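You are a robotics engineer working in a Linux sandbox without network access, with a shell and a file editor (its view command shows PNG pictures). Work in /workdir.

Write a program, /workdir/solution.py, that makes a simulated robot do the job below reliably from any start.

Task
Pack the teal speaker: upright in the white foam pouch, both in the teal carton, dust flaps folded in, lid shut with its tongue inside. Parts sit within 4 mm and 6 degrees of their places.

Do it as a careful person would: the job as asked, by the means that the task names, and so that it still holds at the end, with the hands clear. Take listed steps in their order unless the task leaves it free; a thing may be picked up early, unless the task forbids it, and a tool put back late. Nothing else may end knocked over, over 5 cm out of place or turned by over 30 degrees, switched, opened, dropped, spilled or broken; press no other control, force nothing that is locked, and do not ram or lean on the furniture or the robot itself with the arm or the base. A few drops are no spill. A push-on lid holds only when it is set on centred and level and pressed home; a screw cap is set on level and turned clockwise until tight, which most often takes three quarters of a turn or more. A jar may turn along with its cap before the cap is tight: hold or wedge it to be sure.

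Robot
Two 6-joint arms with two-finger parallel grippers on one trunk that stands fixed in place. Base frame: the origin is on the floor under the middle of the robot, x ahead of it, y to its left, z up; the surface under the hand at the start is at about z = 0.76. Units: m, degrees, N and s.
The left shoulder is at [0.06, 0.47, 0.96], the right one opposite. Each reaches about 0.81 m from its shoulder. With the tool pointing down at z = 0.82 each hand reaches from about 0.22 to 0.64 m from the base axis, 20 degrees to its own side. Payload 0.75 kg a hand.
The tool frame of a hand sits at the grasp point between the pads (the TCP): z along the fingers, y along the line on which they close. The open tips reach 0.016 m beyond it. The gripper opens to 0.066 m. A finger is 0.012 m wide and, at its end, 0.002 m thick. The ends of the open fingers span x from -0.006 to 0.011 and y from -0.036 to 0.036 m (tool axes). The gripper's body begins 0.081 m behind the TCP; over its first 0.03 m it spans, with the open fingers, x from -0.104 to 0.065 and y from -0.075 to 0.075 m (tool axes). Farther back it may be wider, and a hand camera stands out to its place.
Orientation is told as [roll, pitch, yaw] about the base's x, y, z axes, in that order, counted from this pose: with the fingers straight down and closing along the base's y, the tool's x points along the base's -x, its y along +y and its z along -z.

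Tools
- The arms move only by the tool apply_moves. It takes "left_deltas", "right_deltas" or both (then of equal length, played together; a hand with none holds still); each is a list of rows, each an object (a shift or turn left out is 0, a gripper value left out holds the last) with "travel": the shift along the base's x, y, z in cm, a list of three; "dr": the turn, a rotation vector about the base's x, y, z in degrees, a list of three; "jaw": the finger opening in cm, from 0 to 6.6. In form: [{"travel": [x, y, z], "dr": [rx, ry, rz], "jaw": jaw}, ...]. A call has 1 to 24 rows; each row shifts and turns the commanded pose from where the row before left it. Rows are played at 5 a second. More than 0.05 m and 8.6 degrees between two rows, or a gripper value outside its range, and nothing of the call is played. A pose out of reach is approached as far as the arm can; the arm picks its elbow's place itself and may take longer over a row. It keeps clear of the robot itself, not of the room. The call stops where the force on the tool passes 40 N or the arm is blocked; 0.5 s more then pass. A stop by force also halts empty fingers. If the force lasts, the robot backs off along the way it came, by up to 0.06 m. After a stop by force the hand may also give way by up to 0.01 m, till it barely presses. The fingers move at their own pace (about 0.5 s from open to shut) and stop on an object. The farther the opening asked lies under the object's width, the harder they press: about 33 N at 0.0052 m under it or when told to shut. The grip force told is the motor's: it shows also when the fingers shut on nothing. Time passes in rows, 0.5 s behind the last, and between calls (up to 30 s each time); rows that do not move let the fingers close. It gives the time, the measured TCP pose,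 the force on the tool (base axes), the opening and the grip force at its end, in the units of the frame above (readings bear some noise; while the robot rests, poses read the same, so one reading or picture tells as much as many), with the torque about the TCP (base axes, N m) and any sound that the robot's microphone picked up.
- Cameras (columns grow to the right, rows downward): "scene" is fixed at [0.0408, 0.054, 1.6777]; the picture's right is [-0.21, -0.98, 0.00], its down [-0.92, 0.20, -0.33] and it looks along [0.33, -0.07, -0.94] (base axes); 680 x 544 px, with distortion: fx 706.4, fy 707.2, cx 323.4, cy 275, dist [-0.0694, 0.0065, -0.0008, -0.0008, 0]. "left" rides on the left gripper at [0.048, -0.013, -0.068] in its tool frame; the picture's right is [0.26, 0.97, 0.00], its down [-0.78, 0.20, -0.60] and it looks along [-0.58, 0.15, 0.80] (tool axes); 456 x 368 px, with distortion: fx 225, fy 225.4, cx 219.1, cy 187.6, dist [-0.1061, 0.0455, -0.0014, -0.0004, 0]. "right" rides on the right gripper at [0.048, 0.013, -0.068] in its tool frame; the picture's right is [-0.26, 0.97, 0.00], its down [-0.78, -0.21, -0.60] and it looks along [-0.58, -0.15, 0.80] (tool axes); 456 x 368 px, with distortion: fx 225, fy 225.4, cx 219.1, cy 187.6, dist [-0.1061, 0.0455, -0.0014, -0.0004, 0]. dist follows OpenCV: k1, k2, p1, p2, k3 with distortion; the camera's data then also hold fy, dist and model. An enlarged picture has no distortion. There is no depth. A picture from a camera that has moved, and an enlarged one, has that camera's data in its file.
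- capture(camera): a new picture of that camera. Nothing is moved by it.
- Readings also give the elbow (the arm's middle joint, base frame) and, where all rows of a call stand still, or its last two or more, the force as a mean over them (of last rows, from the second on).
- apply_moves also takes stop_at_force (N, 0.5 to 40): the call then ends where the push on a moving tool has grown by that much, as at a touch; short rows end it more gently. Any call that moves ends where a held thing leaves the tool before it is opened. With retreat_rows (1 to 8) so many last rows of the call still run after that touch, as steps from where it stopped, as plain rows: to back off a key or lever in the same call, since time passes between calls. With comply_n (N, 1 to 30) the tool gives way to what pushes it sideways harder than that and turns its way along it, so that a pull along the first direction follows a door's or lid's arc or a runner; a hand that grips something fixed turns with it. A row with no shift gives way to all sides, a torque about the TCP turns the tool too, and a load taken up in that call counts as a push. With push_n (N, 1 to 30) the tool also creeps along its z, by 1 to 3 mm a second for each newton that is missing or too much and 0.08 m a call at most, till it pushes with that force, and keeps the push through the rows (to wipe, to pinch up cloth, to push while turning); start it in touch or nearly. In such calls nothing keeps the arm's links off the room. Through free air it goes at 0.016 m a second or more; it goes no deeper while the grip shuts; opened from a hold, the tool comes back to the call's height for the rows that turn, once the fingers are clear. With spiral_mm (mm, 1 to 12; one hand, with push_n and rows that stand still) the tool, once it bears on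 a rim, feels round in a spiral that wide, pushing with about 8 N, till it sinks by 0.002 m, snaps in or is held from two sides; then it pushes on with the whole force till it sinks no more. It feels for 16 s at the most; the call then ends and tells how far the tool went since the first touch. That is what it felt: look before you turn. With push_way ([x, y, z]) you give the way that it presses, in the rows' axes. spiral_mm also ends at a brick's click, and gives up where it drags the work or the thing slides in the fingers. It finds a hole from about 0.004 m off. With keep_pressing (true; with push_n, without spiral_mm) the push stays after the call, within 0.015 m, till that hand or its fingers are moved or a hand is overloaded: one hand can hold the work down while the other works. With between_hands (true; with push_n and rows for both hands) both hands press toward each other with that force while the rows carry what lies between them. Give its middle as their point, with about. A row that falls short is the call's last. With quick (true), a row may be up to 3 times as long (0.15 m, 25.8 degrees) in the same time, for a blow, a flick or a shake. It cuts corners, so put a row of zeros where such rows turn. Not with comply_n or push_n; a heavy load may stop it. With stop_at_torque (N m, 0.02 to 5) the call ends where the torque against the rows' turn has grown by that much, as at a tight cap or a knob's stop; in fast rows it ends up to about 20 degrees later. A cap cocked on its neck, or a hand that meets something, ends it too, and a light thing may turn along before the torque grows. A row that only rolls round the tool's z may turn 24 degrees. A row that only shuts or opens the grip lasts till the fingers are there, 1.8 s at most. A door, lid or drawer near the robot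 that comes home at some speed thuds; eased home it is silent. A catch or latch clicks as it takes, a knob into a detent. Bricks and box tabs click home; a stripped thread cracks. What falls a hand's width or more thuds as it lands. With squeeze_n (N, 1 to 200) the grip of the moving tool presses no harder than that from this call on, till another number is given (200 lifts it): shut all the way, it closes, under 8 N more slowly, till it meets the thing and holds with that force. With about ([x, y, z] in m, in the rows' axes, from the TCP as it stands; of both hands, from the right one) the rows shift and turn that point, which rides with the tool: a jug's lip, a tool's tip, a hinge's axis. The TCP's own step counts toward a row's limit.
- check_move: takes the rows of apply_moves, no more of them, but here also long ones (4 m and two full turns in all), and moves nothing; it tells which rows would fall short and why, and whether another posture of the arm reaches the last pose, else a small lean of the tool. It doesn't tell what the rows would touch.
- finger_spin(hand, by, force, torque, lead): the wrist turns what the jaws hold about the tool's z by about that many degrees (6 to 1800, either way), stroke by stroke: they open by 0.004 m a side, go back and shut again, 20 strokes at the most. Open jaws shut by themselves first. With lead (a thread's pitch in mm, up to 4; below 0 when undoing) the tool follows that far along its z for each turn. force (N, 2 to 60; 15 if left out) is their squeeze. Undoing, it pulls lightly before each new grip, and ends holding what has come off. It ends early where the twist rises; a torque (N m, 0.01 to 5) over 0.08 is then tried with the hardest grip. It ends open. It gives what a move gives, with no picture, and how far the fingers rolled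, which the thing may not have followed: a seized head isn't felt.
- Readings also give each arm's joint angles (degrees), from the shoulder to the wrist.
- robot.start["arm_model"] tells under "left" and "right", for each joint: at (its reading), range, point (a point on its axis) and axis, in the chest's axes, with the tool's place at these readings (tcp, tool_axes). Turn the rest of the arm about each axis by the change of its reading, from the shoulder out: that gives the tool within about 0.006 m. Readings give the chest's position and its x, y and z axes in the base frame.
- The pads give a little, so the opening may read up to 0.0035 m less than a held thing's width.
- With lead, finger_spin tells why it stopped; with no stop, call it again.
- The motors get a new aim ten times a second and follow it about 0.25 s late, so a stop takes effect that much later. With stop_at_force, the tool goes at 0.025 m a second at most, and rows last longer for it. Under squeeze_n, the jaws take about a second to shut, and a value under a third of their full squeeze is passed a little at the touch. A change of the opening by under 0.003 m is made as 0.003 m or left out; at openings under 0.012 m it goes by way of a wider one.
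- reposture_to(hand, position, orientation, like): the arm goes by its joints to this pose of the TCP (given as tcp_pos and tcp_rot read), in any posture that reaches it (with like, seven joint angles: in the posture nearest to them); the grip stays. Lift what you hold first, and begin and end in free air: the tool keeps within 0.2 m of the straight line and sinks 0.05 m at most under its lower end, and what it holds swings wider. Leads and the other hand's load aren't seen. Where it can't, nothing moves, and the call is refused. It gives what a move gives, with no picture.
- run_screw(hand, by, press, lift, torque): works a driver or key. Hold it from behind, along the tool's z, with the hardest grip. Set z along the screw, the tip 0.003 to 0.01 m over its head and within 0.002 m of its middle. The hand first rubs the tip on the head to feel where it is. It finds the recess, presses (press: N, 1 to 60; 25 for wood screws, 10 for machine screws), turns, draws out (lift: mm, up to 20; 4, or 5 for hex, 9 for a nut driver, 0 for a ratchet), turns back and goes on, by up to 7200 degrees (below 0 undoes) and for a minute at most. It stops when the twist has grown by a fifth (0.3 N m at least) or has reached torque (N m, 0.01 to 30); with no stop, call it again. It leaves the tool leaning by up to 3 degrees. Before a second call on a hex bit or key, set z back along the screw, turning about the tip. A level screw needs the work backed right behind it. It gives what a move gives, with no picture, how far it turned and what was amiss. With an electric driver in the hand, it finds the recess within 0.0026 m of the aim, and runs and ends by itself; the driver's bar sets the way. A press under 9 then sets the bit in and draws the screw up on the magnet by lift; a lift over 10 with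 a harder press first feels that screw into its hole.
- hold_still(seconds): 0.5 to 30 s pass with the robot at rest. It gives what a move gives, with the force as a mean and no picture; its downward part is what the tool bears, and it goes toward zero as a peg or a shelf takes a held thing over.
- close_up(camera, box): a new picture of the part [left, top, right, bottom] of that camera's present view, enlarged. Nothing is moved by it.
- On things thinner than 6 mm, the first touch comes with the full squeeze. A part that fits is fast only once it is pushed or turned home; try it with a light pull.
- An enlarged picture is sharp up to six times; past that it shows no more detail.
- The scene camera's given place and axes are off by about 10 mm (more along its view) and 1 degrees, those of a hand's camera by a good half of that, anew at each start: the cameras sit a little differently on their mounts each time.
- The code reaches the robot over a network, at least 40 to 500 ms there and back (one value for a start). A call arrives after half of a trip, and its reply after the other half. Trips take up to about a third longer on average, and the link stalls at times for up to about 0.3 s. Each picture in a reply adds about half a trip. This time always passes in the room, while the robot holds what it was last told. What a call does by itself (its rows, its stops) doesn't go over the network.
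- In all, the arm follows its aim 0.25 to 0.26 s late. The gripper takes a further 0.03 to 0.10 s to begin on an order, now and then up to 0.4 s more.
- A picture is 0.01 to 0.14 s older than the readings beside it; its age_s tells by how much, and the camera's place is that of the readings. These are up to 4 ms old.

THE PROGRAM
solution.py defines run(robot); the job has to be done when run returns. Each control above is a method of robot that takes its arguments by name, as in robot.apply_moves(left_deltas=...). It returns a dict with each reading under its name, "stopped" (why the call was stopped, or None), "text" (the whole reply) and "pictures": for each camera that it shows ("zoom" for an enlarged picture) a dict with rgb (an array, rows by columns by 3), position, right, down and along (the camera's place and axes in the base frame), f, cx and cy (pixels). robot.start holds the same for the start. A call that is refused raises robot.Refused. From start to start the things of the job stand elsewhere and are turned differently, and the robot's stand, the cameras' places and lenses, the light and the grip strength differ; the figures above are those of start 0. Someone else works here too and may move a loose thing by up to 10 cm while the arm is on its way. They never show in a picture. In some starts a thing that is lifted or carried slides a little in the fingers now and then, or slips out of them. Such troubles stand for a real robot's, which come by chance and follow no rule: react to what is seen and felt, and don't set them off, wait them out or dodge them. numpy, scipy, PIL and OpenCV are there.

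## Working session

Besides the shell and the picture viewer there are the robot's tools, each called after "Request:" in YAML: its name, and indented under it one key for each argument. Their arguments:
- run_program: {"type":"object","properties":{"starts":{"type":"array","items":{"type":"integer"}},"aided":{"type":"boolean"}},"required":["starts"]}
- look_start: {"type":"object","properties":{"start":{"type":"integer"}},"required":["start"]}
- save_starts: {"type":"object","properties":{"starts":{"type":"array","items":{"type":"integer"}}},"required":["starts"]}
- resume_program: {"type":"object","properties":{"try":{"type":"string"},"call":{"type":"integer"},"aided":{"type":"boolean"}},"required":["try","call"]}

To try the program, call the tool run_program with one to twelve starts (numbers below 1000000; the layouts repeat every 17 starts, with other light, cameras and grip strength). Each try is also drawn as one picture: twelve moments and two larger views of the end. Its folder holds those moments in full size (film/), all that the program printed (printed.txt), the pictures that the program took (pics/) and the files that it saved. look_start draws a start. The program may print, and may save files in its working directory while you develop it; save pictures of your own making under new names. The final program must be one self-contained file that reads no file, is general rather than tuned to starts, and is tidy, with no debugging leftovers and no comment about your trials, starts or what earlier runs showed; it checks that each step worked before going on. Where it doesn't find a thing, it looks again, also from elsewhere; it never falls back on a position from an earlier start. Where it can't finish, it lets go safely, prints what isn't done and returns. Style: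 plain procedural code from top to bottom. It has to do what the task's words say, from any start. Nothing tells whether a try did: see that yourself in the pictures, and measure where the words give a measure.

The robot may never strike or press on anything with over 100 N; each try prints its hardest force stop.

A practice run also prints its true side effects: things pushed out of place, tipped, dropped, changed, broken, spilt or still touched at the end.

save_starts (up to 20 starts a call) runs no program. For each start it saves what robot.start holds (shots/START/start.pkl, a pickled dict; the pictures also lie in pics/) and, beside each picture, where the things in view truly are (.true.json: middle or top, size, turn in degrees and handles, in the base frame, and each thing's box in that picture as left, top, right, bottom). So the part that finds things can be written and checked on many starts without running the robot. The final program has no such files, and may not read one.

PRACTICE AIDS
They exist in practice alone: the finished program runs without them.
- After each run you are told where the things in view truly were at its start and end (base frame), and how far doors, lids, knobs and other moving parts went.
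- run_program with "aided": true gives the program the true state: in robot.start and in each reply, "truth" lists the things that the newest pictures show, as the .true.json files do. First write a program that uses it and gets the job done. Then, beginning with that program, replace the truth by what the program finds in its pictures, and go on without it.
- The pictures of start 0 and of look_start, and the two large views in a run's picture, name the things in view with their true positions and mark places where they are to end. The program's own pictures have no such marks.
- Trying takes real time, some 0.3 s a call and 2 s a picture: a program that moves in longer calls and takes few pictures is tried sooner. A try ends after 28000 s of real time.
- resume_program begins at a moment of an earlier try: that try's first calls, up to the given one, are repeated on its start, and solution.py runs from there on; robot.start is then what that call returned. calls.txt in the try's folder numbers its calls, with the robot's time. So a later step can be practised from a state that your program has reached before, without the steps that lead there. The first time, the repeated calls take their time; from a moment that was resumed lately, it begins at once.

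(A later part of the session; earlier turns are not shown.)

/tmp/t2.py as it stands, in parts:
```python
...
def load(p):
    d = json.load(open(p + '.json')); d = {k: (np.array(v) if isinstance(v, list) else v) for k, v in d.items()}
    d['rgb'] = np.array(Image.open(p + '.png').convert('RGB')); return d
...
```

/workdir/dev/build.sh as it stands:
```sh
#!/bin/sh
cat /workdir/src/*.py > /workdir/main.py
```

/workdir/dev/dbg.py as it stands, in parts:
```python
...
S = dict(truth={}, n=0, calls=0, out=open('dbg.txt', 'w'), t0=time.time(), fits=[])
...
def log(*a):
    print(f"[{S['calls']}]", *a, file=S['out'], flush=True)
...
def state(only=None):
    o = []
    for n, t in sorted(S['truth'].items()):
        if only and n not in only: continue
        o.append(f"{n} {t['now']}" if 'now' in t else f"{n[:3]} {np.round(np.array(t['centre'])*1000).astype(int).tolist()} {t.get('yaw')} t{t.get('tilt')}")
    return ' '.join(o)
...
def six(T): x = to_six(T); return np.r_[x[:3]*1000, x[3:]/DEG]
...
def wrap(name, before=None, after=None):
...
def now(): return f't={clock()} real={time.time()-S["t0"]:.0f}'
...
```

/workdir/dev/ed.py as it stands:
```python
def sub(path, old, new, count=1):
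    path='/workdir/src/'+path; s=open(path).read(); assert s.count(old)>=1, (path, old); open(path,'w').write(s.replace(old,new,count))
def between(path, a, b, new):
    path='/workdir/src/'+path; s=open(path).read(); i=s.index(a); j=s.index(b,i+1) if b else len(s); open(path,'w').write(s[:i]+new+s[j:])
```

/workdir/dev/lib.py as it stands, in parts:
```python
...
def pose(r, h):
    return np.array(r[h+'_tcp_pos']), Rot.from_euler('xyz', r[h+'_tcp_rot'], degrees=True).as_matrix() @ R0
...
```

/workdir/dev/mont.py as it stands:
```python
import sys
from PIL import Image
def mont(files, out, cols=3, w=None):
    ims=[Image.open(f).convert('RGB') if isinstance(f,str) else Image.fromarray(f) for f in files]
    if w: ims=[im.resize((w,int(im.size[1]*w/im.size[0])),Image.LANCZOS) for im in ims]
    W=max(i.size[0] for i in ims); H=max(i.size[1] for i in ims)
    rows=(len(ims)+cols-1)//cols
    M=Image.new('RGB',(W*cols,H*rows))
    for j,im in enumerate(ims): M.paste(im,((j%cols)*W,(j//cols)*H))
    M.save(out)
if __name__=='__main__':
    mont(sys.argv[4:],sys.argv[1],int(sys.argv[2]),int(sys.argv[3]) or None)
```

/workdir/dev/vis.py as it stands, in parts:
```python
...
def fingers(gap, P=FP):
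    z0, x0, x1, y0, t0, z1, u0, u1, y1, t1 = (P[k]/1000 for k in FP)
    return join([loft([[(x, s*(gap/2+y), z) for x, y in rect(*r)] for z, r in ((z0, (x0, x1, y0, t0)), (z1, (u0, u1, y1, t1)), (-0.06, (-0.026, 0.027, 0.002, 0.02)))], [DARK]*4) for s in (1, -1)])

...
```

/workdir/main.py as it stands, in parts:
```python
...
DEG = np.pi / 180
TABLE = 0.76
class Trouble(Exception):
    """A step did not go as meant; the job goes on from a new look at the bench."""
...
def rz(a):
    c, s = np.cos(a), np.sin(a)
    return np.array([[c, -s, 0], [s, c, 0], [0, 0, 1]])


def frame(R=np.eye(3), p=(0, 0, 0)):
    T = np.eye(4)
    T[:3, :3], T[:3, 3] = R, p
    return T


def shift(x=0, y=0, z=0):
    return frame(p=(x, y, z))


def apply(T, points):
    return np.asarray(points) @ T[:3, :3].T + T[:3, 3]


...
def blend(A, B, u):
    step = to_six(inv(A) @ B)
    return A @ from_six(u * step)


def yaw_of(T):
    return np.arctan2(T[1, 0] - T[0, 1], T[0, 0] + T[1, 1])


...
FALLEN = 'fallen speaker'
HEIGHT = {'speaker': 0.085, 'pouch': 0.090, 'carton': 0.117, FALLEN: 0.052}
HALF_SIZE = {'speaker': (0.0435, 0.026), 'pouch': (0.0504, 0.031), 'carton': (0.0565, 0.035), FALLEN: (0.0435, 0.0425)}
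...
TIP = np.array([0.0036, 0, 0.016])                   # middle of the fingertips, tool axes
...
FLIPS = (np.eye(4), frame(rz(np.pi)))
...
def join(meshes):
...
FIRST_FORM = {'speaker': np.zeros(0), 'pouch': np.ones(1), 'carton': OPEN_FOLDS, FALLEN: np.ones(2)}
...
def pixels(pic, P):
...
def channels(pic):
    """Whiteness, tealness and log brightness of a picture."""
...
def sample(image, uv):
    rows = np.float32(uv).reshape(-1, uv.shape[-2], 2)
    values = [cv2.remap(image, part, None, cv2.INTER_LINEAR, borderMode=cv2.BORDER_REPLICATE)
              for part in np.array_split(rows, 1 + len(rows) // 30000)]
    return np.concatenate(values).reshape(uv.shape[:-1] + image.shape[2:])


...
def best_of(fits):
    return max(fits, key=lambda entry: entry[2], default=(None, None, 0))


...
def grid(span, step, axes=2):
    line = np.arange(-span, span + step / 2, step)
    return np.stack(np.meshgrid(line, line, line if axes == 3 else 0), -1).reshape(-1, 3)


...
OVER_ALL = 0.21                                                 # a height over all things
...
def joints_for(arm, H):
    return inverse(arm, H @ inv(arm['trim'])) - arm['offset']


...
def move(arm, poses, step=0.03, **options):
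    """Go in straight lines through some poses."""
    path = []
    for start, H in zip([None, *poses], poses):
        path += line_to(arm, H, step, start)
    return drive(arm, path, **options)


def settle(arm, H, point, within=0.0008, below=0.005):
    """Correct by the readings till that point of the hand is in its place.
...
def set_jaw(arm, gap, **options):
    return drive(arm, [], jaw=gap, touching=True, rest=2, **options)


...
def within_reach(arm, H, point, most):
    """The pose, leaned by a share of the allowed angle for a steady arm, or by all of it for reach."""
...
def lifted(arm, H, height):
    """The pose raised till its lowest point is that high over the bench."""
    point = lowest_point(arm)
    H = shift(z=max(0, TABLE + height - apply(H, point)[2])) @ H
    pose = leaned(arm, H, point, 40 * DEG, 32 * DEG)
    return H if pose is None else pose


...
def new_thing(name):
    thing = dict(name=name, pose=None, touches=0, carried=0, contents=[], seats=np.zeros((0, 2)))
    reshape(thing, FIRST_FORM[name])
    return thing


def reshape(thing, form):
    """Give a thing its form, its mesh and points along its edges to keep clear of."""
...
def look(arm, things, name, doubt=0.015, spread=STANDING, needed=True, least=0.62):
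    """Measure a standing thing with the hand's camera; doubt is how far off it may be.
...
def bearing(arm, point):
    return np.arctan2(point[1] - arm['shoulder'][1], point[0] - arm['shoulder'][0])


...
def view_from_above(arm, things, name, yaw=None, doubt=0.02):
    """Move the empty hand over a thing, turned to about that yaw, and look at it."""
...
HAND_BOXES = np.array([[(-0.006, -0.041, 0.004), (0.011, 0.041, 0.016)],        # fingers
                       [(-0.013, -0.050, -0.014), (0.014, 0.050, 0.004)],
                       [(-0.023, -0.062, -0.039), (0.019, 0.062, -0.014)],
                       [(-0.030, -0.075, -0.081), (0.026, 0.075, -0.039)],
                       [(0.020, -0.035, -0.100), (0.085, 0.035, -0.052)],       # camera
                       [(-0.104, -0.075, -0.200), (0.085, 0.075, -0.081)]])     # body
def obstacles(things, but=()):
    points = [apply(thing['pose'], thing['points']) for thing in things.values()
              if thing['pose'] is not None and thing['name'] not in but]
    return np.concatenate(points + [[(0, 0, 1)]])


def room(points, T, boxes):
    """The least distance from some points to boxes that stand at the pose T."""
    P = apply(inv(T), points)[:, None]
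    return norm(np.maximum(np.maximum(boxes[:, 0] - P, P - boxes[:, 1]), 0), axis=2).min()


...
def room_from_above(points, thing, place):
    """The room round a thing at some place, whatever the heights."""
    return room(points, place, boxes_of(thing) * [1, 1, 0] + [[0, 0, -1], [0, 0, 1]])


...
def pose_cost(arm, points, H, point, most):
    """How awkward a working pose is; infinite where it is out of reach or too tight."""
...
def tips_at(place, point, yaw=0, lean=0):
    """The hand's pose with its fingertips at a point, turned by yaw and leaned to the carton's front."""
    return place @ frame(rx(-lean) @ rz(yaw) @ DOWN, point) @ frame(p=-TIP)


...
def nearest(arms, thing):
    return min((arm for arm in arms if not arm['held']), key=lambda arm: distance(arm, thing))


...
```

Request:
resume_program:
  try: "066_start73"
  call: 32
  aided: true

```text
start 73: the program ran to its end; ended at 132 s after 34 calls; force stops 0; side effects: none; picture: runs/075_start73/film.png
truly, at the start (base frame, m): teal carton middle [0.398, 0.143, 0.819], turned 32.0 degrees; white foam pouch middle [0.481, -0.149, 0.805], turned -92.0 degrees; teal speaker middle [0.348, -0.042, 0.808], turned 95.0 degrees; right teal dust flap middle [0.342, 0.106, 0.889], turned to 132.0 degrees (shut 0.0, open 90.0); tongue of the teal carton middle [0.44, 0.076, 0.926], turned to 100.0 degrees (shut 90.0, open 0.0); teal carton lid middle [0.429, 0.092, 0.899], turned to 140.1 degrees (shut 0.0, open 90.0); left teal dust flap middle [0.456, 0.177, 0.889], turned to 132.0 degrees (shut 0.0, open 90.0); volume knob middle [0.604, 0.083, 0.85], turned to 60.0 degrees (shut 0.0, open 120.0); power key middle [0.607, 0.056, 0.846], slid to -0.0 (shut 0.0, open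 0.002); portable speaker middle [0.605, 0.058, 0.802], turned -86.0 degrees; left dust flap middle [0.673, 0.156, 0.894], turned to 90.0 degrees (shut 0.0, open 90.0); carrying strap middle [0.608, 0.014, 0.809], turned to -0.0 degrees (shut 0.0, open 180.0); check scale tare button middle [0.324, -0.435, 0.779], slid to -0.0 (shut 0.0, open 0.002); volume knob middle [0.613, -0.037, 0.85], turned to 60.0 degrees (shut 0.0, open 120.0); right dust flap middle [0.671, 0.268, 0.894], turned to 90.0 degrees (shut 0.0, open 90.0); tuck flap middle [0.703, 0.212, 0.952], turned to 12.0 degrees (shut 90.0, open 0.0)
truly, at the end (base frame, m): teal carton middle [0.398, 0.143, 0.819], turned 32.0 degrees; white foam pouch middle [0.481, -0.149, 0.805], turned -92.0 degrees; teal speaker middle [0.343, -0.059, 0.808], turned 69.0 degrees; right teal dust flap middle [0.342, 0.106, 0.889], turned to 132.0 degrees (shut 0.0, open 90.0); tongue of the teal carton middle [0.44, 0.076, 0.926], turned to 100.0 degrees (shut 90.0, open 0.0); teal carton lid middle [0.429, 0.092, 0.899], turned to 140.1 degrees (shut 0.0, open 90.0); left teal dust flap middle [0.456, 0.177, 0.889], turned to 132.0 degrees (shut 0.0, open 90.0); volume knob middle [0.613, -0.037, 0.85], turned to 60.0 degrees (shut 0.0, open 120.0); power key middle [0.612, -0.064, 0.846], slid to -0.0 (shut 0.0, open 0.002); power key middle [0.607, 0.056, 0.846], slid to -0.0 (shut 0.0, open 0.002); carrying strap middle [0.605, -0.106, 0.809], turned to -0.0 degrees (shut 0.0, open 180.0); volume knob middle [0.615, -0.157, 0.85], turned to 60.0 degrees (shut 0.0, open 120.0); portable speaker middle [0.61, -0.062, 0.802], turned -96.0 degrees; volume knob middle [0.604, 0.083, 0.85], turned to 60.0 degrees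 (shut 0.0, open 120.0); carrying strap middle [0.608, 0.014, 0.809], turned to -0.0 degrees (shut 0.0, open 180.0); power key middle [0.617, -0.184, 0.846], slid to -0.0 (shut 0.0, open 0.002)
truly, parts that move: right teal dust flap turns from 0 (shut) to 90 (open) degrees: 132 at the start, 132 to 132 on the way, 132 at the end; tongue of the teal carton turns from 90 (shut) to 0 (open) degrees: 100 at the start, 100 to 100 on the way, 100 at the end; teal carton lid turns from 0 (shut) to 90 (open) degrees: 140.1 at the start, 140.1 to 140.1 on the way, 140.1 at the end; left teal dust flap turns from 0 (shut) to 90 (open) degrees: 132 at the start, 132 to 132 on the way, 132 at the end; volume knob turns from 0 (shut) to 120 (open) degrees: 60 at the start, 60 to 60 on the way, 60 at the end; power key slides from 0 (shut) to 2 (open) mm: -0 at the start, -0 to -0 on the way, -0 at the end; left dust flap turns from 0 (shut) to 90 (open) degrees: 90 at the start, 90 to 90 on the way, 90 at the end; carrying strap turns from 0 (shut) to 180 (open) degrees: -0 at the start, -0 to -0 on the way, -0 at the end
at knob spe [293, -42, 786] 61.0 t90 [-11.8  47.4  24.3] gap 0.04
shut spe [294, -41, 786] 60.0 t90 [-10.3  47.   24.1] gap 0.0208
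up spe [295, -43, 794] 61.0 t81 [-12.7  45.1  38.4] gap 0.0208
up spe [299, -45, 804] 62.0 t69 [-12.2  37.4  58. ] gap 0.0208
up spe [305, -47, 813] 65.0 t53 [-10.3  25.4  77.8] gap 0.0205
up spe [309, -49, 817] 70.0 t33 [-10.6   9.7  92.5] gap 0.0205
up spe [312, -49, 828] 71.0 t23 [ -9.6  -0.9 107.4] gap 0.0205
down spe [320, -50, 813] 69.0 t21 [ -8.3 -10.1  91.4] gap 0.0205
open spe [343, -59, 808] 69.0 t0 [ -8.1 -10.9  91.5] gap 0.0397
away spe [343, -59, 808] 69.0 t0 [ -5.2 -11.1 198.8] gap 0.0397
spe [343, -59, 808] 69.0 t0
```

```bash
cd /workdir; cut -c1-200 runs/075_start73/dbg.txt | grep -v "^\[..\]   jaw"; ls runs/075_start73/pics/*zoom.png; python dev/mont.py /tmp/m.png 4 440 runs/075_start73/fit_001.jpg $(ls runs/075_start73/pics/*zoom.png | sed -n '3,4p;6p;8,11p')
```

```text
[39] look r fallen speaker fit 0 q1.00 change [-0.7  0.  -0.1 -0.1] tilt [ 0. -0.]
[41] look r fallen speaker fit 1 q1.00 change [ 0.4 -0.5 -0.  -0.2] tilt [-0.  0.]
[44]   settle [-0.8 -2.4  1.2] [-0.8 -2.4  1.1] [0.3 0.5 1.2] turn [0.8 0.1 0.1] elbow 84
[46]   settle [-5.5 -1.4  0.9] [0.5 0.  1.3] turn [ 0.2 -0.1 -0. ] elbow 85
runs/075_start73/pics/054_zoom.png
runs/075_start73/pics/056_zoom.png
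runs/075_start73/pics/063_zoom.png
runs/075_start73/pics/066_zoom.png
runs/075_start73/pics/068_zoom.png
runs/075_start73/pics/070_zoom.png
runs/075_start73/pics/073_zoom.png
runs/075_start73/pics/075_zoom.png
runs/075_start73/pics/077_zoom.png
runs/075_start73/pics/080_zoom.png
runs/075_start73/pics/082_zoom.png
runs/075_start73/pics/084_zoom.png
```

View /tmp/m.png

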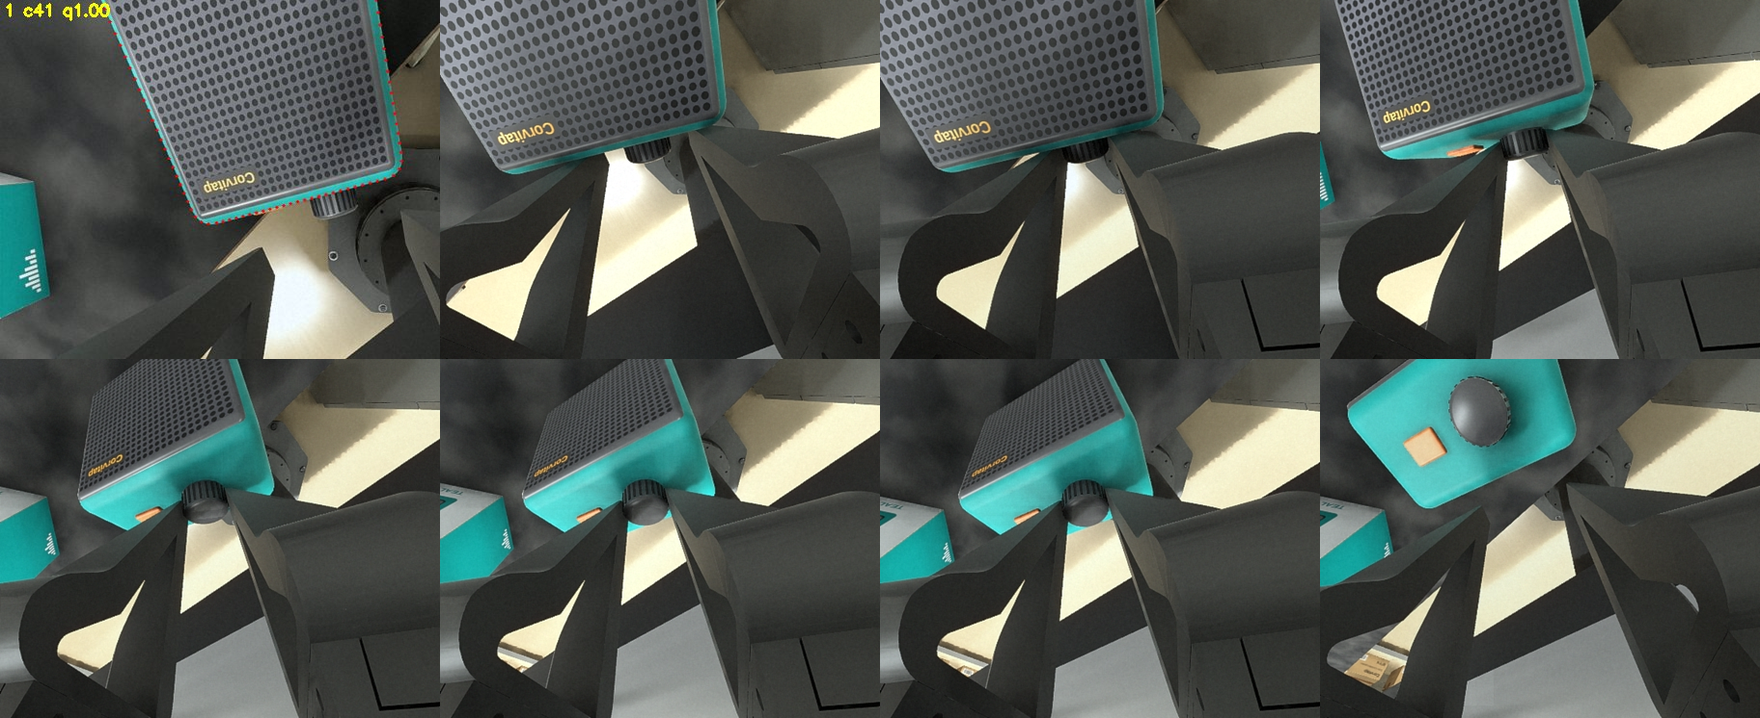

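```bash
cd /workdir
cat > src/i_stand.py <<'E'
# ---------------------------------------------------------------- standing a fallen speaker up
# Lying, it is too wide for the fingers. They take it lightly by its knob, and it swings upright as they rise.
# Places in this part are in its frame.

KNOB = np.array([0.0121, 0.0478, 0.023])                         # the fingertips at the knob, if the back is up
KNOB_GRIPS = ((90 * DEG, 12 * DEG), (-90 * DEG, 24 * DEG))       # yaw and lean; the fingers widen more on one side


def find_knob(arm, things):
    """Turn the fallen speaker's pose the right way, by a look at the two sides that face the arm; returns the knob.

    The foot is not teal near both ends, where its pads are, and the top at the knob and the key between them.
    """
    fallen, square, found = things[FALLEN], grid(0.002, 0.001), []
    patches = np.array([square[:, [0, 2, 1]] + [x, -HALF_SIZE[FALLEN][1], HEIGHT[FALLEN] / 2]
                        for x in (-0.016, 0.016, -0.0305, 0.0305)] + [12 * square + [0, 0, HEIGHT[FALLEN]]])
    for quarter in (frame(rz(k * np.pi / 2)) for k in range(4)):
        side = fallen['pose'] @ quarter
        if np.sin(bearing(arm, side[:3, 3]) - yaw_of(side)) > 0:
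            move(arm, [within_reach(arm, tips_at(side, [0, -0.12, OVER_ALL], np.pi / 2), TIP, 25 * DEG)])
            pic, T = look(arm, things, FALLEN)
            teal = sample(channels(pic)[..., 1], pixels(pic, apply(T @ quarter, patches))).mean(1)
            signs = (teal[:2] - teal[2:4]) / (teal[:2] + teal[2:4] + 0.05)
            knob = KNOB * [1 if teal[4] > teal.max() / 2 else -1, 1, 1]
            found += [(quarter, knob, signs.min()), (quarter @ FLIPS[1], knob, -signs.max())]
    quarter, knob, clearness = best_of(found)
    if clearness < 0.2:
        raise Trouble('the top of the fallen speaker is not made out')
    fallen['pose'] = fallen['pose'] @ quarter
    reshape(fallen, FIRST_FORM[FALLEN])
    return knob


def way_to_stand(arm, things, area, knob):
    """The hand's yaw and lean at the knob, and the nearest free place to stand the speaker at."""
    fallen, points, found = things[FALLEN], obstacles(things, but=[FALLEN]), []
    start = fallen['pose']
    for (yaw, lean), step in itertools.product(KNOB_GRIPS, grid(0.08, 0.01)):
        place = frame(p=step) @ start
        gap = min(room_from_above(points, fallen, place), *(place[:2, 3] - area[0] - 0.03), 0.03)
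        if gap > 0.01:
            poses = tips_at(start, knob, yaw, lean), tips_at(place, [knob[0], 0, HEIGHT['speaker']], yaw)
            cost = sum(pose_cost(arm, points, H, TIP, 5 * DEG) for H in poses)
            found.append((cost + (norm(step) - 2 * gap) / 0.02 + lean / (6 * DEG), yaw, lean, place))
    if min((way[0] for way in found), default=np.inf) == np.inf:
        raise Trouble('there is no room to stand the speaker up')
    return min(found, key=lambda way: way[0])[1:]


def stand_up(arm, things, area):
    """Lift the fallen speaker by its knob, set its foot's edge down and lead the top over it."""
    fallen = things[FALLEN]
    view_from_above(arm, things, FALLEN, bearing(arm, fallen['pose'][:3, 3]), doubt=0.03)
    knob = find_knob(arm, things)
    yaw, lean, place = way_to_stand(arm, things, area, knob)

    def at(pose, y, z, share=1):
        return within_reach(arm, tips_at(pose, [knob[0], y, z], yaw, share * lean), TIP, 6 * DEG)

    view_from_above(arm, things, FALLEN, yaw_of(fallen['pose']) + yaw)
    move(arm, [at(fallen['pose'], knob[1], 0.09)], jaw=0.036)
    look(arm, things, FALLEN, doubt=0.006, needed=False)
    for y, z in ((knob[1] + 0.004, 0.06), (knob[1] + 0.003, knob[2]), knob[1:]):
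        move(arm, [at(fallen['pose'], y, z)], step=0.012)
        settle(arm, at(fallen['pose'], y, z), TIP, below=0.003)
    set_jaw(arm, 0, squeeze_n=7)
    if not 0.017 < arm['gap'] < 0.025:
        raise Trouble('the knob is not in the fingers')
    move(arm, [at(fallen['pose'], 0.036, 0.065, 0.7), at(fallen['pose'], 0.01, 0.105, 0), at(place, 0.02, 0.105, 0),
               at(place, 0.02, 0.089, 0), at(place, -0.002, 0.087, 0)], step=0.006, touching=True)
    set_jaw(arm, 0.036)


E
sh dev/build.sh
python - <<'E'
import re
s = open('/workdir/dev/dbg.py').read().split('\n')
s = [l for l in s if not l.startswith(("wrap('find_foot'", "wrap('next_stroke'", "wrap('stroke'"))]
s += ["wrap('find_knob', lambda *a: S.update(qs=[]), lambda x, r, arm, things: log('KNOB', r[0], six(things[FALLEN]['pose'])[[0, 1, 5]].round(), np.round(S['qs'], 2), 'fit', S['n']-1, state(['speaker'])))",
      "wrap('way_to_stand', lambda *a: time.time(), lambda x, r, *a: log('STAND AT', six(r[2])[[0, 1, 5]].round(), round(r[0]/DEG), round(time.time() - x, 1), now()))", ""]
open('/workdir/dev/dbg.py', 'w').write('\n'.join(s))
E
cat > /tmp/t3.py <<'E'
import sys, json, time; sys.path.insert(0, '/workdir')
import main as m
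from main import *
import pickle
np.set_printoptions(precision=2, suppress=True, linewidth=200)
arms, things, bench, truth = pickle.load(open('/workdir/runs/066_start73/ck_31.pkl', 'rb'))
area = bench['area']; things['speaker']['pose'] = None
fallen = things[FALLEN] = new_thing(FALLEN)
for x, y in ((0.294, -0.044), (0.38, -0.04), (0.46, -0.02), (0.34, -0.18)):
  out = []; t = time.time()
  for yaw0 in range(1, 360, 30):
    fallen['pose'] = frame(rz(yaw0 * DEG), [x, y, TABLE])
    try: yaw, lean, place = way_to_stand(nearest(arms, fallen), things, area, KNOB)
    except Trouble as e: out.append('none'); continue
    out.append('%d:%d,%d' % (round(yaw / DEG), *((place[:2, 3] - [x, y]) * 1000).round()))
  print(x, y, out, round((time.time() - t) / 12, 1))
E
python /tmp/t3.py
```

```text
0.294 -0.044 ['none', '-90:20,0', '-90:30,0', '90:30,-10', '90:30,-10', 'none', 'none', 'none', 'none', 'none', 'none', 'none'] 0.3
0.38 -0.04 ['none', 'none', 'none', 'none', 'none', 'none', 'none', 'none', 'none', 'none', 'none', 'none'] 0.4
0.46 -0.02 ['none', 'none', 'none', 'none', 'none', 'none', 'none', 'none', 'none', 'none', 'none', 'none'] 0.3
0.34 -0.18 ['none', 'none', 'none', 'none', 'none', 'none', 'none', 'none', 'none', 'none', 'none', 'none'] 0.1
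```

```bash
cd /workdir; cat > /tmp/t3b.py <<'E'
import sys, json, time; sys.path.insert(0, '/workdir')
import main as m
from main import *
import pickle
np.set_printoptions(precision=2, suppress=True, linewidth=200)
arms, things, bench, truth = pickle.load(open('/workdir/runs/066_start73/ck_31.pkl', 'rb'))
area = bench['area']; things['speaker']['pose'] = None
points = obstacles(things)
for x, y in ((0.38, -0.04), (0.34, -0.18)):
  for yaw0 in range(1, 360, 30):
    P = frame(rz(yaw0 * DEG), [x, y, TABLE]); out = []
    for yaw, lean in KNOB_GRIPS:
        H = tips_at(P, KNOB, yaw, lean); H2 = tips_at(P, [0.012, 0, 0.085], yaw)
        out += [round(room(points, H, HAND_BOXES) * 1000), round(room(points - [0, 0, 0.03], H, HAND_BOXES) * 1000), [round(float(pose_cost(a, points[-1:], h, TIP, 5 * DEG)), 1) for a in arms for h in (H, H2)]]
    print(x, y, yaw0, out, (joints_for(arms[1], tips_at(P, KNOB, *KNOB_GRIPS[0])) / DEG).round())
E
python /tmp/t3b.py
```

```text
0.38 -0.04 1 [0, 0, [1.3, 9.5, inf, 0.1], 0, 0, [0.2, inf, inf, 1.4]] [ 58.  76.  11.  -7. 102. -35.]
0.38 -0.04 31 [0, 0, [inf, inf, 1.5, 0.3], 0, 0, [0.0, 8.3, inf, 0.9]] [ 61.  63.  37. -10.  86. -59.]
0.38 -0.04 61 [0, 0, [1.4, 7.0, 0.5, 0.7], 0, 0, [0.2, 6.3, 0.8, 0.5]] [ 64.  50.  63. -13.  68. -84.]
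0.38 -0.04 91 [0, 0, [0.8, 6.2, 0.9, 1.1], 0, 15, [0.5, 6.0, 0.5, 0.2]] [  63.   40.   81.  -13.   53. -112.]
0.38 -0.04 121 [35, 38, [inf, 4.3, 1.5, 1.7], 37, 45, [inf, 4.3, 0.2, 0.0]] [  59.   34.   93.   -8.   42. -147.]
0.38 -0.04 151 [32, 39, [inf, 5.8, inf, inf], 33, 43, [inf, 6.1, 0.0, 0.0]] [ 53.  32.  97.   3.  38. 169.]
0.38 -0.04 181 [4, 11, [inf, 7.5, 1.1, 1.4], 1, 6, [inf, 6.7, 0.4, 0.1]] [ 47.  34.  93.  12.  44. 128.]
0.38 -0.04 211 [0, 6, [inf, 8.1, 0.6, 0.9], 0, 0, [inf, inf, 0.7, 0.3]] [44. 41. 81. 14. 56. 94.]
0.38 -0.04 241 [0, 8, [inf, inf, 0.3, 0.5], 0, 0, [inf, 9.3, 1.0, 0.7]] [43. 50. 62. 12. 71. 67.]
0.38 -0.04 271 [0, 0, [inf, inf, inf, 0.2], 0, 0, [inf, inf, inf, 1.2]] [45. 63. 36.  8. 89. 43.]
0.38 -0.04 301 [2, 2, [inf, inf, inf, 0.0], 2, 2, [inf, inf, inf, 1.8]] [ 49.  76.  11.   4. 104.  18.]
0.38 -0.04 331 [0, 0, [0.8, inf, inf, 0.0], 0, 0, [0.5, inf, inf, inf]] [ 53.  76.  11.  -2. 104.  -9.]
0.34 -0.18 1 [22, 27, [inf, inf, 0.1, 0.2], 20, 26, [inf, inf, 1.5, 1.2]] [ 53.  38.  85.  -8.  66. -35.]
0.34 -0.18 31 [52, 58, [inf, inf, 0.2, 0.4], 50, 57, [0.0, inf, 1.2, 0.7]] [ 57.  33.  95. -12.  57. -57.]
0.34 -0.18 61 [71, 84, [inf, inf, 0.5, 0.8], 87, 105, [inf, inf, 0.9, 0.4]] [ 60.  27. 108. -16.  46. -81.]
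0.34 -0.18 91 [90, 100, [inf, inf, 0.8, 1.3], 115, 135, [inf, inf, 0.7, 0.1]] [  58.   20.  119.  -17.   35. -110.]
0.34 -0.18 121 [81, 92, [inf, inf, 1.6, 1.9], 98, 120, [inf, inf, inf, 0.0]] [  53.   16.  128.  -10.   26. -151.]
0.34 -0.18 151 [65, 88, [inf, inf, 1.7, 1.9], 81, 90, [inf, inf, inf, 0.0]] [ 44.  14. 129.   8.  25. 154.]
0.34 -0.18 181 [49, 53, [inf, inf, 0.8, 1.3], 50, 56, [inf, inf, 0.7, 0.1]] [ 36.  18. 124.  18.  32. 109.]
0.34 -0.18 211 [21, 26, [inf, inf, 0.4, 0.8], 21, 25, [inf, inf, 1.0, 0.4]] [ 32.  23. 114.  17.  44.  78.]
0.34 -0.18 241 [0, 10, [inf, inf, 0.2, 0.4], 0, 4, [inf, inf, 1.3, 0.8]] [ 33.  30. 101.  13.  55.  53.]
0.34 -0.18 271 [6, 17, [inf, inf, 0.1, 0.1], 0, 0, [inf, inf, 1.6, 1.3]] [37. 36. 90.  8. 64. 31.]
0.34 -0.18 301 [0, 1, [inf, inf, 0.0, 0.0], 0, 0, [inf, inf, inf, 2.0]] [42. 40. 82.  2. 69.  9.]
0.34 -0.18 331 [0, 3, [inf, inf, 0.0, 0.0], 0, 4, [inf, inf, 2.0, 1.8]] [ 47.  41.  80.  -3.  70. -13.]
```

```bash
cd /workdir; cat > /tmp/t5.py <<'E'
import sys, json, time, glob; sys.path.insert(0, '/workdir')
import main as m
from main import *
import pickle
np.set_printoptions(precision=2, suppress=True, linewidth=200)
rng = np.random.default_rng(0)
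tot = np.zeros(6)
for run in sorted(glob.glob('/workdir/runs/066_start*')):
    cks = sorted(glob.glob(run + '/ck_*.pkl'), key=lambda p: int(p.split('_')[-1][:-4]))
    last = None
    for ck in cks:
        w = pickle.load(open(ck, 'rb'))
        if 'speaker' not in w[1]: break
        if w[1]['speaker']['pose'] is not None and all(t['pose'] is not None for t in w[1].values()): last = w
    arms, things, bench, truth = last
    for a in arms: a['held'] = None
    S0, P0 = things['speaker']['pose'], things['pouch']['pose']; things['speaker']['pose'] = None
    fallen = new_thing(FALLEN); points = obstacles(things); n = np.zeros(6)
    for _ in range(400):
        u = rng.random() ** 2
        P = frame(rz(yaw_of(S0) + rng.normal() * 0.5 + np.pi * rng.integers(2)), S0[:3, 3] * (1 - u) + P0[:3, 3] * u) @ shift(rng.normal() * 0.015, 0.05 + rng.normal() * 0.02)
        if room_from_above(points[points[:, 2] < TABLE + 0.06], fallen, P) < 0.002 or P[0, 3] < bench['area'][0, 0] + 0.01 or P[0, 3] > 0.53: continue
        near = min(arms, key=lambda a: norm((P[:3, 3] - a['shoulder'])[:2]))
        def ok(A, G, pts): return any(pose_cost(a, pts, tips_at(P, KNOB, y * DEG, l * DEG), TIP, 5 * DEG) < np.inf for a in A for y, l in G)
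        G = ((90, 12), (-90, 24)); G2 = G + ((90, 24), (90, 36), (-90, 36))
        n += [1, ok([near], G, points), ok(arms, G, points), ok(arms, G2, points), ok([near], G2, points[-1:]), ok(arms, G2, points[-1:])]
        if n[0] >= 40: break
    print(run[-2:], n, S0[:2, 3], P0[:2, 3]); tot += n
print(tot / tot[0])
E
python /tmp/t5.py
```

```text
73 [40. 23. 23. 23. 28. 31.] [ 0.34 -0.04] [ 0.48 -0.15]
74 [40. 15. 15. 16. 19. 22.] [ 0.35 -0.1 ] [ 0.5  -0.18]
75 [40. 18. 18. 20. 30. 37.] [ 0.28 -0.09] [ 0.45 -0.02]
76 [40. 20. 20. 21. 25. 26.] [ 0.38 -0.01] [ 0.43 -0.15]
77 [40. 28. 28. 28. 34. 39.] [ 0.29 -0.07] [ 0.4  -0.13]
78 [40. 26. 26. 26. 32. 35.] [ 0.35 -0.12] [ 0.47 -0.05]
79 [40. 19. 19. 20. 38. 39.] [ 0.3  -0.15] [ 0.45 -0.04]
80 [40. 27. 27. 28. 37. 37.] [ 0.3  -0.19] [0.32 0.02]
81 [40. 35. 35. 35. 35. 35.] [ 0.39 -0.25] [ 0.45 -0.04]
82 [40. 14. 15. 15. 27. 33.] [ 0.48 -0.01] [ 0.35 -0.17]
83 [40.  4.  4.  5. 16. 16.] [ 0.5  -0.04] [ 0.31 -0.05]
84 [40. 24. 24. 24. 38. 38.] [ 0.3  -0.17] [0.39 0.01]
[1.   0.53 0.53 0.54 0.75 0.81]
```

```bash
cd /workdir; python - <<'E'
s = open('/tmp/t5.py').read()
s = s.replace("n += [1, ok([near], G, points), ok(arms, G, points), ok(arms, G2, points), ok([near], G2, points[-1:]), ok(arms, G2, points[-1:])]", '''a0 = ok([near], G, points); start = P; area = bench['area']
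        press = any(pose_cost(near, points, tips_at(P, [0, 0, 0.052], y * DEG), TIP, 8 * DEG) < np.inf for y in range(0, 360, 45))
        beside = min(room_from_above(points[points[:, 2] < TABLE + 0.06], fallen, start), 0.005); a1 = a2 = False
        for step in sorted(grid(0.16, 0.02), key=norm) if not a0 else ():
            P = frame(p=step) @ start
            if (P[:2, 3] > area[0] + 0.02).all() and (P[:2, 3] < area[1] - 0.02).all() and all(room_from_above(points[points[:, 2] < TABLE + 0.06], fallen, blend(start, P, u)) >= beside for u in (0.1, 0.3, 0.5, 0.75, 1)):
                if ok([near], G, points):
                    a1 = True
                    if any(all(pose_cost(near, points, tips_at(Q, [0, 0, 0.052], y * DEG), TIP, 8 * DEG) < np.inf for Q in (start, P)) for y in range(0, 360, 45)): a2 = True; break
        n += [1, a0, a0 or press, a0 or a1, a0 or a2, 0]''').replace('n[0] >= 40', 'n[0] >= 20')
open('/tmp/t6.py', 'w').write(s)
E
time python /tmp/t6.py
```

```text
73 [20. 13. 16. 19. 16.  0.] [ 0.34 -0.04] [ 0.48 -0.15]
74 [20.  4. 18. 20. 18.  0.] [ 0.35 -0.1 ] [ 0.5  -0.18]
75 [20.  9. 12. 15. 11.  0.] [ 0.28 -0.09] [ 0.45 -0.02]
76 [20. 11. 19. 19. 18.  0.] [ 0.38 -0.01] [ 0.43 -0.15]
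77 [20. 14. 20. 20. 20.  0.] [ 0.29 -0.07] [ 0.4  -0.13]
78 [20. 16. 20. 20. 20.  0.] [ 0.35 -0.12] [ 0.47 -0.05]
79 [20.  9. 20. 20. 20.  0.] [ 0.3  -0.15] [ 0.45 -0.04]
80 [20. 14. 20. 20. 20.  0.] [ 0.3  -0.19] [0.32 0.02]
81 [20. 15. 20. 20. 20.  0.] [ 0.39 -0.25] [ 0.45 -0.04]
82 [20.  7. 19. 20. 19.  0.] [ 0.48 -0.01] [ 0.35 -0.17]
83 [20.  3. 13. 12.  8.  0.] [ 0.5  -0.04] [ 0.31 -0.05]
84 [20. 11. 19. 20. 19.  0.] [ 0.3  -0.17] [0.39 0.01]
[1.   0.53 0.9  0.94 0.87 0.  ]
real	0m9.215s
user	0m9.328s
sys	0m0.056s
```

```bash
cd /workdir; cat > /tmp/e.py <<'E'
import sys; sys.path.insert(0, 'dev')
from ed import *
between('i_stand.py', 'def way_to_stand', None, '''def knob_grip(arm, points, area, pose, knob):
    """The best way to stand up a speaker that lies at some pose, as (cost, the hand's yaw, its lean)."""
    inside = (pose[:2, 3] > area[0] + 0.04).all() and (pose[:2, 3] < area[1]).all()
    ways = [(pose_cost(arm, points, tips_at(pose, knob, yaw, lean), TIP, 3 * DEG) + lean / (6 * DEG)
             + pose_cost(arm, points, tips_at(pose, [knob[0], 0, HEIGHT['speaker']], yaw), TIP, 5 * DEG), yaw, lean)
            for yaw, lean in KNOB_GRIPS if inside]
    return min(ways, default=(np.inf, 0, 0))


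def slide_clear(arm, things, points, area, knob):
    """Press on the fallen speaker and draw it to where the hand gets at its knob."""
    fallen, low, best = things[FALLEN], points[points[:, 2] < TABLE + 0.06], (np.inf, None, None)
    start = fallen['pose']
    beside = min(room_from_above(low, fallen, start), 0.005)
    for step in grid(0.16, 0.02):
        way = [frame(p=u * step) @ start for u in (0, 0.1, 0.3, 0.5, 0.75, 1)]
        cost = norm(step) / 0.06 + knob_grip(arm, points, area + [[0.015], [-0.015]], way[-1], knob)[0]
        if cost < best[0] and all(room_from_above(low, fallen, pose) >= beside for pose in way):
            for yaw in np.arange(0, 360, 45) * DEG:
                poses = [tips_at(pose, [0, 0, HEIGHT[FALLEN]], yaw) for pose in (start, way[-1])]
                total = cost + sum(pose_cost(arm, points, H, TIP, 8 * DEG) for H in poses) / 2
                best = min(best, (total, poses, way[-1]), key=lambda entry: entry[0])
    if best[0] == np.inf:
        raise Trouble('there is no room to stand the speaker up')
    first, last = (within_reach(arm, H, TIP, 8 * DEG) for H in best[1])
    move(arm, [lifted(arm, first, OVER_ALL), shift(z=0.012) @ first], jaw=0.045)
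    settle(arm, shift(z=0.012) @ first, TIP, within=0.002)
    move(arm, [shift(z=-0.015) @ H for H in (first, last)] + [shift(z=0.01) @ last], step=0.008, touching=True)
    fallen['pose'] = best[2]


def stand_up(arm, things, area):
    """Lift the fallen speaker by its knob, set its foot's edge down and lead the top over it."""
    fallen = things[FALLEN]
    beyond = [(area[1, 0] + 0.03, y, TABLE + z) for y in np.arange(-0.4, 0.4, 0.02) for z in (0.05, 0.09)]
    points = np.r_[obstacles(things, but=[FALLEN]), beyond]
    view_from_above(arm, things, FALLEN, bearing(arm, fallen['pose'][:3, 3]), doubt=0.03)
    knob = find_knob(arm, things)
    for _ in range(3):
        cost, yaw, lean = knob_grip(arm, points, area, fallen['pose'], knob)
        if cost < np.inf:
            break
        slide_clear(arm, things, points, area, knob)
        view_from_above(arm, things, FALLEN, doubt=0.03)
    else:
        raise Trouble('the fallen speaker does not slide clear')

    def at(y, z, share=1):
        return within_reach(arm, tips_at(fallen['pose'], [knob[0], y, z], yaw, share * lean), TIP, 6 * DEG)

    view_from_above(arm, things, FALLEN, yaw_of(fallen['pose']) + yaw)
    move(arm, [at(knob[1], 0.09)], jaw=0.036)
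    look(arm, things, FALLEN, doubt=0.006, needed=False)
    for H in (at(knob[1] + 0.004, 0.06), at(knob[1] + 0.003, knob[2]), at(*knob[1:])):
        move(arm, [H], step=0.012)
        settle(arm, H, TIP, below=0.003)
    set_jaw(arm, 0, squeeze_n=7)
    if not 0.017 < arm['gap'] < 0.025:
        raise Trouble('the knob is not in the fingers')
    move(arm, [at(0.04, 0.065, 0.7), at(0.02, 0.105, 0), at(0.02, 0.089, 0), at(-0.002, 0.087, 0)],
         step=0.006, touching=True)
    set_jaw(arm, 0.036)


''')
E
python /tmp/e.py; sh dev/build.sh
python - <<'E'
s = open('/workdir/dev/dbg.py').read().split('\n')
s = [l for l in s if not l.startswith(("wrap('way_to_stand'",))]
s += ["wrap('slide_clear', None, lambda x, r, arm, things, *a: log('SLID TO', six(things[FALLEN]['pose'])[[0, 1, 5]].round(), now()))",
      "wrap('stand_up', None, lambda x, r, *a: log('STOOD', state(['speaker', 'pouch', 'carton']), now()))", ""]
open('/workdir/dev/dbg.py', 'w').write('\n'.join(s))
E
cp dev/exp.py dev/exp_knob.py; cp dev/exp_loop.py dev/exp.py; sed -i 's/^GOALS = .*/GOALS = [(0.35, -0.10, 10, 1), (0.35, -0.08, 100, -1), (0.33, -0.14, -60, 1), (0.34, -0.10, -30, -1)]/' dev/exp.py
```

```text
(no output)
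```

Request:
resume_program:
  try: "066_start73"
  call: 32
  aided: true

```text
start 73: the program ran to its end; ended at 745 s after 223 calls; force stops 0; side effects: none; picture: runs/076_start73/film.png
truly, at the start (base frame, m): teal carton middle [0.398, 0.143, 0.819], turned 32.0 degrees; white foam pouch middle [0.481, -0.149, 0.805], turned -92.0 degrees; teal speaker middle [0.348, -0.042, 0.808], turned 95.0 degrees; right teal dust flap middle [0.342, 0.106, 0.889], turned to 132.0 degrees (shut 0.0, open 90.0); tongue of the teal carton middle [0.44, 0.076, 0.926], turned to 100.0 degrees (shut 90.0, open 0.0); teal carton lid middle [0.429, 0.092, 0.899], turned to 140.1 degrees (shut 0.0, open 90.0); left teal dust flap middle [0.456, 0.177, 0.889], turned to 132.0 degrees (shut 0.0, open 90.0); volume knob middle [0.604, 0.083, 0.85], turned to 60.0 degrees (shut 0.0, open 120.0); power key middle [0.607, 0.056, 0.846], slid to -0.0 (shut 0.0, open 0.002); portable speaker middle [0.605, 0.058, 0.802], turned -86.0 degrees; left dust flap middle [0.673, 0.156, 0.894], turned to 90.0 degrees (shut 0.0, open 90.0); carrying strap middle [0.608, 0.014, 0.809], turned to -0.0 degrees (shut 0.0, open 180.0); check scale tare button middle [0.324, -0.435, 0.779], slid to -0.0 (shut 0.0, open 0.002); volume knob middle [0.613, -0.037, 0.85], turned to 60.0 degrees (shut 0.0, open 120.0); right dust flap middle [0.671, 0.268, 0.894], turned to 90.0 degrees (shut 0.0, open 90.0); tuck flap middle [0.703, 0.212, 0.952], turned to 12.0 degrees (shut 90.0, open 0.0)
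truly, at the end (base frame, m): teal carton middle [0.398, 0.143, 0.819], turned 32.0 degrees; white foam pouch middle [0.481, -0.149, 0.805], turned -92.0 degrees; teal speaker middle [0.353, -0.132, 0.786], turned -60.0 degrees; check scale tare button middle [0.324, -0.435, 0.779], slid to -0.0 (shut 0.0, open 0.002); check scale middle [0.41, -0.38, 0.769], turned -90.0 degrees; right teal dust flap middle [0.342, 0.106, 0.889], turned to 132.0 degrees (shut 0.0, open 90.0); tongue of the teal carton middle [0.44, 0.076, 0.926], turned to 100.0 degrees (shut 90.0, open 0.0); teal carton lid middle [0.429, 0.092, 0.899], turned to 140.1 degrees (shut 0.0, open 90.0); left teal dust flap middle [0.456, 0.177, 0.889], turned to 132.0 degrees (shut 0.0, open 90.0); volume knob middle [0.615, -0.157, 0.85], turned to 60.0 degrees (shut 0.0, open 120.0); power key middle [0.617, -0.184, 0.846], slid to -0.0 (shut 0.0, open 0.002); carrying strap middle [0.605, -0.106, 0.809], turned to -0.0 degrees (shut 0.0, open 180.0); portable speaker middle [0.615, -0.182, 0.802], turned -87.0 degrees; power key middle [0.612, -0.064, 0.846], slid to -0.0 (shut 0.0, open 0.002); carrying strap middle [0.617, -0.226, 0.809], turned to -0.0 degrees (shut 0.0, open 180.0); volume knob middle [0.613, -0.037, 0.85], turned to 60.0 degrees (shut 0.0, open 120.0)
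truly, parts that move: right teal dust flap turns from 0 (shut) to 90 (open) degrees: 132 at the start, 132 to 132 on the way, 132 at the end; tongue of the teal carton turns from 90 (shut) to 0 (open) degrees: 100 at the start, 100 to 100 on the way, 100 at the end; teal carton lid turns from 0 (shut) to 90 (open) degrees: 140.1 at the start, 140.1 to 140.1 on the way, 140.1 at the end; left teal dust flap turns from 0 (shut) to 90 (open) degrees: 132 at the start, 132 to 132 on the way, 132 at the end; volume knob turns from 0 (shut) to 120 (open) degrees: 60 at the start, 60 to 60 on the way, 60 at the end; power key slides from 0 (shut) to 2 (open) mm: -0 at the start, -0 to -0 on the way, -0 at the end; left dust flap turns from 0 (shut) to 90 (open) degrees: 90 at the start, 90 to 90 on the way, 90 at the end; carrying strap turns from 0 (shut) to 180 (open) degrees: -0 at the start, -0 to -0 on the way, -0 at the end
The speaker has fallen over.
OK pou [481, -149, 805] -92.0 t0 spe [334, -32, 808] 75.0 t0 t=237.5 real=437
toppled spe [352, -47, 808] 8.0 t0
OK pou [481, -149, 805] -92.0 t0 spe [352, -47, 808] 8.0 t0 t=323.5 real=681
toppled spe [406, -65, 808] 101.0 t0
OK pou [481, -149, 805] -92.0 t0 spe [406, -65, 808] 101.0 t0 t=403.4 real=925
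toppled spe [353, -132, 786] -60.0 t90
The speaker has fallen over.
trouble there is no room to stand the speaker up pou [481, -149, 805] -92.0 t0 spe [353, -132, 786] -60.0 t90
The speaker has fallen over.
trouble there is no room to stand the speaker up pou [481, -149, 805] -92.0 t0 spe [353, -132, 786] -60.0 t90
The speaker has fallen over.
trouble there is no room to stand the speaker up pou [481, -149, 805] -92.0 t0 spe [353, -132, 786] -60.0 t90
```

```bash
cd /workdir; grep -E "KNOB|SLID|STOOD|FAIL|fallen" runs/076_start73/dbg.txt | cut -c1-200 | head -30; sed -n '/KNOB/,/STOOD/p' runs/076_start73/dbg.txt | head -24 | cut -c1-200; ls runs/076_start73/pics/*scene.png
```

```text
[54] bench fallen speaker fit 40 q0.24 [293. -46.  61.] 
[56] look r fallen speaker fit 41 q1.00 change [ 1.9 -1.1 -0.1  0.2] tilt [-0.  0.]
[58] look r fallen speaker fit 42 q0.98 change [-0.8  0.2  0.  -0.1] tilt [0. 0.]
[60] look r fallen speaker fit 43 q0.99 change [ 0.7  0.9 -0.   0. ] tilt [0. 0.]
[60] KNOB -0.0121 [293. -44.  61.] [0.98 0.99] fit 43 spe [292, -42, 786] 61.0 t90
[64] SLID TO [333. -44.  61.] t=181.0 real=274
[66] look r fallen speaker fit 44 q1.00 change [ 4.5  5.  -0.   2.7] tilt [0. 0.]
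[69] look r fallen speaker fit 45 q1.00 change [ 0.5  0.6 -0.   0. ] tilt [-0.  0.]
[71] look r fallen speaker fit 46 q1.00 change [ 0.2 -0.5 -0.  -0.2] tilt [ 0. -0.]
[87] STOOD car [398, 143, 819] 32.0 t0 pou [481, -149, 805] -92.0 t0 spe [334, -32, 808] 75.0 t0 t=225.2 real=401
[197] bench fallen speaker fit 163 q0.22 [ 345. -135.   30.] 
[199] look r fallen speaker fit 164 q1.00 change [ 1.2 -0.1 -0.   0.3] tilt [-0. -0.]
[201] look r fallen speaker fit 165 q1.00 change [-1.1  0.3  0.  -0.1] tilt [0. 0.]
[203] look r fallen speaker fit 166 q1.00 change [ 0.9  0.4 -0.   0.1] tilt [0. 0.]
[203] KNOB -0.0121 [ 346. -134.  -60.] [1. 1.] fit 166 spe [353, -132, 786] -60.0 t90
[203] FAIL slide_clear there is no room to stand the speaker up fit 166 1.0
[203] FAIL stand_up there is no room to stand the speaker up fit 166 1.0
[203] FAIL take_stock there is no room to stand the speaker up fit 166 1.0
[223] bench fallen speaker fit 211 q0.22 [ 345. -135.   30.] 
[225] look r fallen speaker fit 212 q1.00 change [ 1.1 -0.2 -0.1  0.3] tilt [-0. -0.]
[227] look r fallen speaker fit 213 q1.00 change [-0.6  0.1  0.  -0.1] tilt [0. 0.]
[229] look r fallen speaker fit 214 q1.00 change [ 0.5  0.6 -0.   0.1] tilt [-0.  0.]
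[229] KNOB -0.0121 [ 346. -134.  -60.] [1. 1.] fit 214 spe [353, -132, 786] -60.0 t90
[229] FAIL slide_clear there is no room to stand the speaker up fit 214 1.0
[229] FAIL stand_up there is no room to stand the speaker up fit 214 1.0
[229] FAIL take_stock there is no room to stand the speaker up fit 214 1.0
[249] bench fallen speaker fit 259 q0.22 [ 345. -135.   30.] 
[251] look r fallen speaker fit 260 q1.00 change [ 1.2 -0.2 -0.1  0.3] tilt [-0. -0.]
[253] look r fallen speaker fit 261 q1.00 change [-0.9  0.7  0.1 -0.1] tilt [0. 0.]
[255] look r fallen speaker fit 262 q1.00 change [ 0.6  0.1 -0.   0.1] tilt [0. 0.]
[60] KNOB -0.0121 [293. -44.  61.] [0.98 0.99] fit 43 spe [292, -42, 786] 61.0 t90
[63]   settle [-1.9 -2.3 -0.8] [-0.9 -1.8 -1.7] [-0.4  1.4 -1.2] turn [-0.6  0.4  0. ] elbow 83
[64] SLID TO [333. -44.  61.] t=181.0 real=274
[66] look r fallen speaker fit 44 q1.00 change [ 4.5  5.  -0.   2.7] tilt [0. 0.]
[69] look r fallen speaker fit 45 q1.00 change [ 0.5  0.6 -0.   0. ] tilt [-0.  0.]
[71] look r fallen speaker fit 46 q1.00 change [ 0.2 -0.5 -0.  -0.2] tilt [ 0. -0.]
[74]   settle [-1.3 -1.3 -0.6] [ 1.3  1.  -0.5] [ 0.3  0.4 -0.8] turn [0.5 0.2 0.3] elbow 79
[76]   settle [-2.5 -3.9 -1.2] [-0.7 -0.  -1.7] turn [ 0.4  0.2 -0.3] elbow 80
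[83]   settle [-0.7 -0.9 -1. ] [-0.3  1.3 -1.1] [-0.3 -1.  -0.7] [-0.3 -0.8 -0.5] [-0.3  1.  -0.2] [0.9 1.1 0.3] [0.  0.7 0.2] turn [ 0.3 -0.   0.3] elbow 80
[84]   jaw 0 {'squeeze_n': 7} 0.0208 8.3 pou [481, -149, 805] -92.0 t0 spe [330, -34, 786] 63.0 t90
[87]   jaw 0.036 {} 0.0355 0.1 pou [481, -149, 805] -92.0 t0 spe [334, -32, 808] 75.0 t0
[87] STOOD car [398, 143, 819] 32.0 t0 pou [481, -149, 805] -92.0 t0 spe [334, -32, 808] 75.0 t0 t=225.2 real=401
[203] KNOB -0.0121 [ 346. -134.  -60.] [1. 1.] fit 166 spe [353, -132, 786] -60.0 t90
[203] FAIL slide_clear there is no room to stand the speaker up fit 166 1.0
[203] FAIL stand_up there is no room to stand the speaker up fit 166 1.0
[203] FAIL take_stock there is no room to stand the speaker up fit 166 1.0
[207] bench carton fit 174 q0.26 [391. 143.  32.] car [398, 143, 819] 32.0 t0
[207] bench pouch fit 182 q0.40 [ 478. -149.   88.] pou [481, -149, 805] -92.0 t0
[209] look r pouch fit 183 q1.00 change [-0.6 -0.1  0.1 -0.2] tilt [0. 0.] vs truth [-2.4 -0.4  0.1]
[209]   SHOWS pouch False q [0. 0.] seat  true [ -12.5 -128.5  -22.    32. ] 
[209] SEAT speaker False q [0. 0.] seen  true [ -12.5 -128.5  -22.    32. ] 
[209] bench speaker fit 189 q0.19 None spe [353, -132, 786] -60.0 t90
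[212] bench speaker fit 191 q0.05 None spe [353, -132, 786] -60.0 t90
[215] bench speaker fit 195 q0.06 None spe [353, -132, 786] -60.0 t90
runs/076_start73/pics/052_scene.png
runs/076_start73/pics/073_scene.png
runs/076_start73/pics/119_scene.png
runs/076_start73/pics/150_scene.png
runs/076_start73/pics/184_scene.png
runs/076_start73/pics/216_scene.png
runs/076_start73/pics/234_scene.png
runs/076_start73/pics/244_scene.png
runs/076_start73/pics/262_scene.png
runs/076_start73/pics/272_scene.png
runs/076_start73/pics/289_scene.png
```

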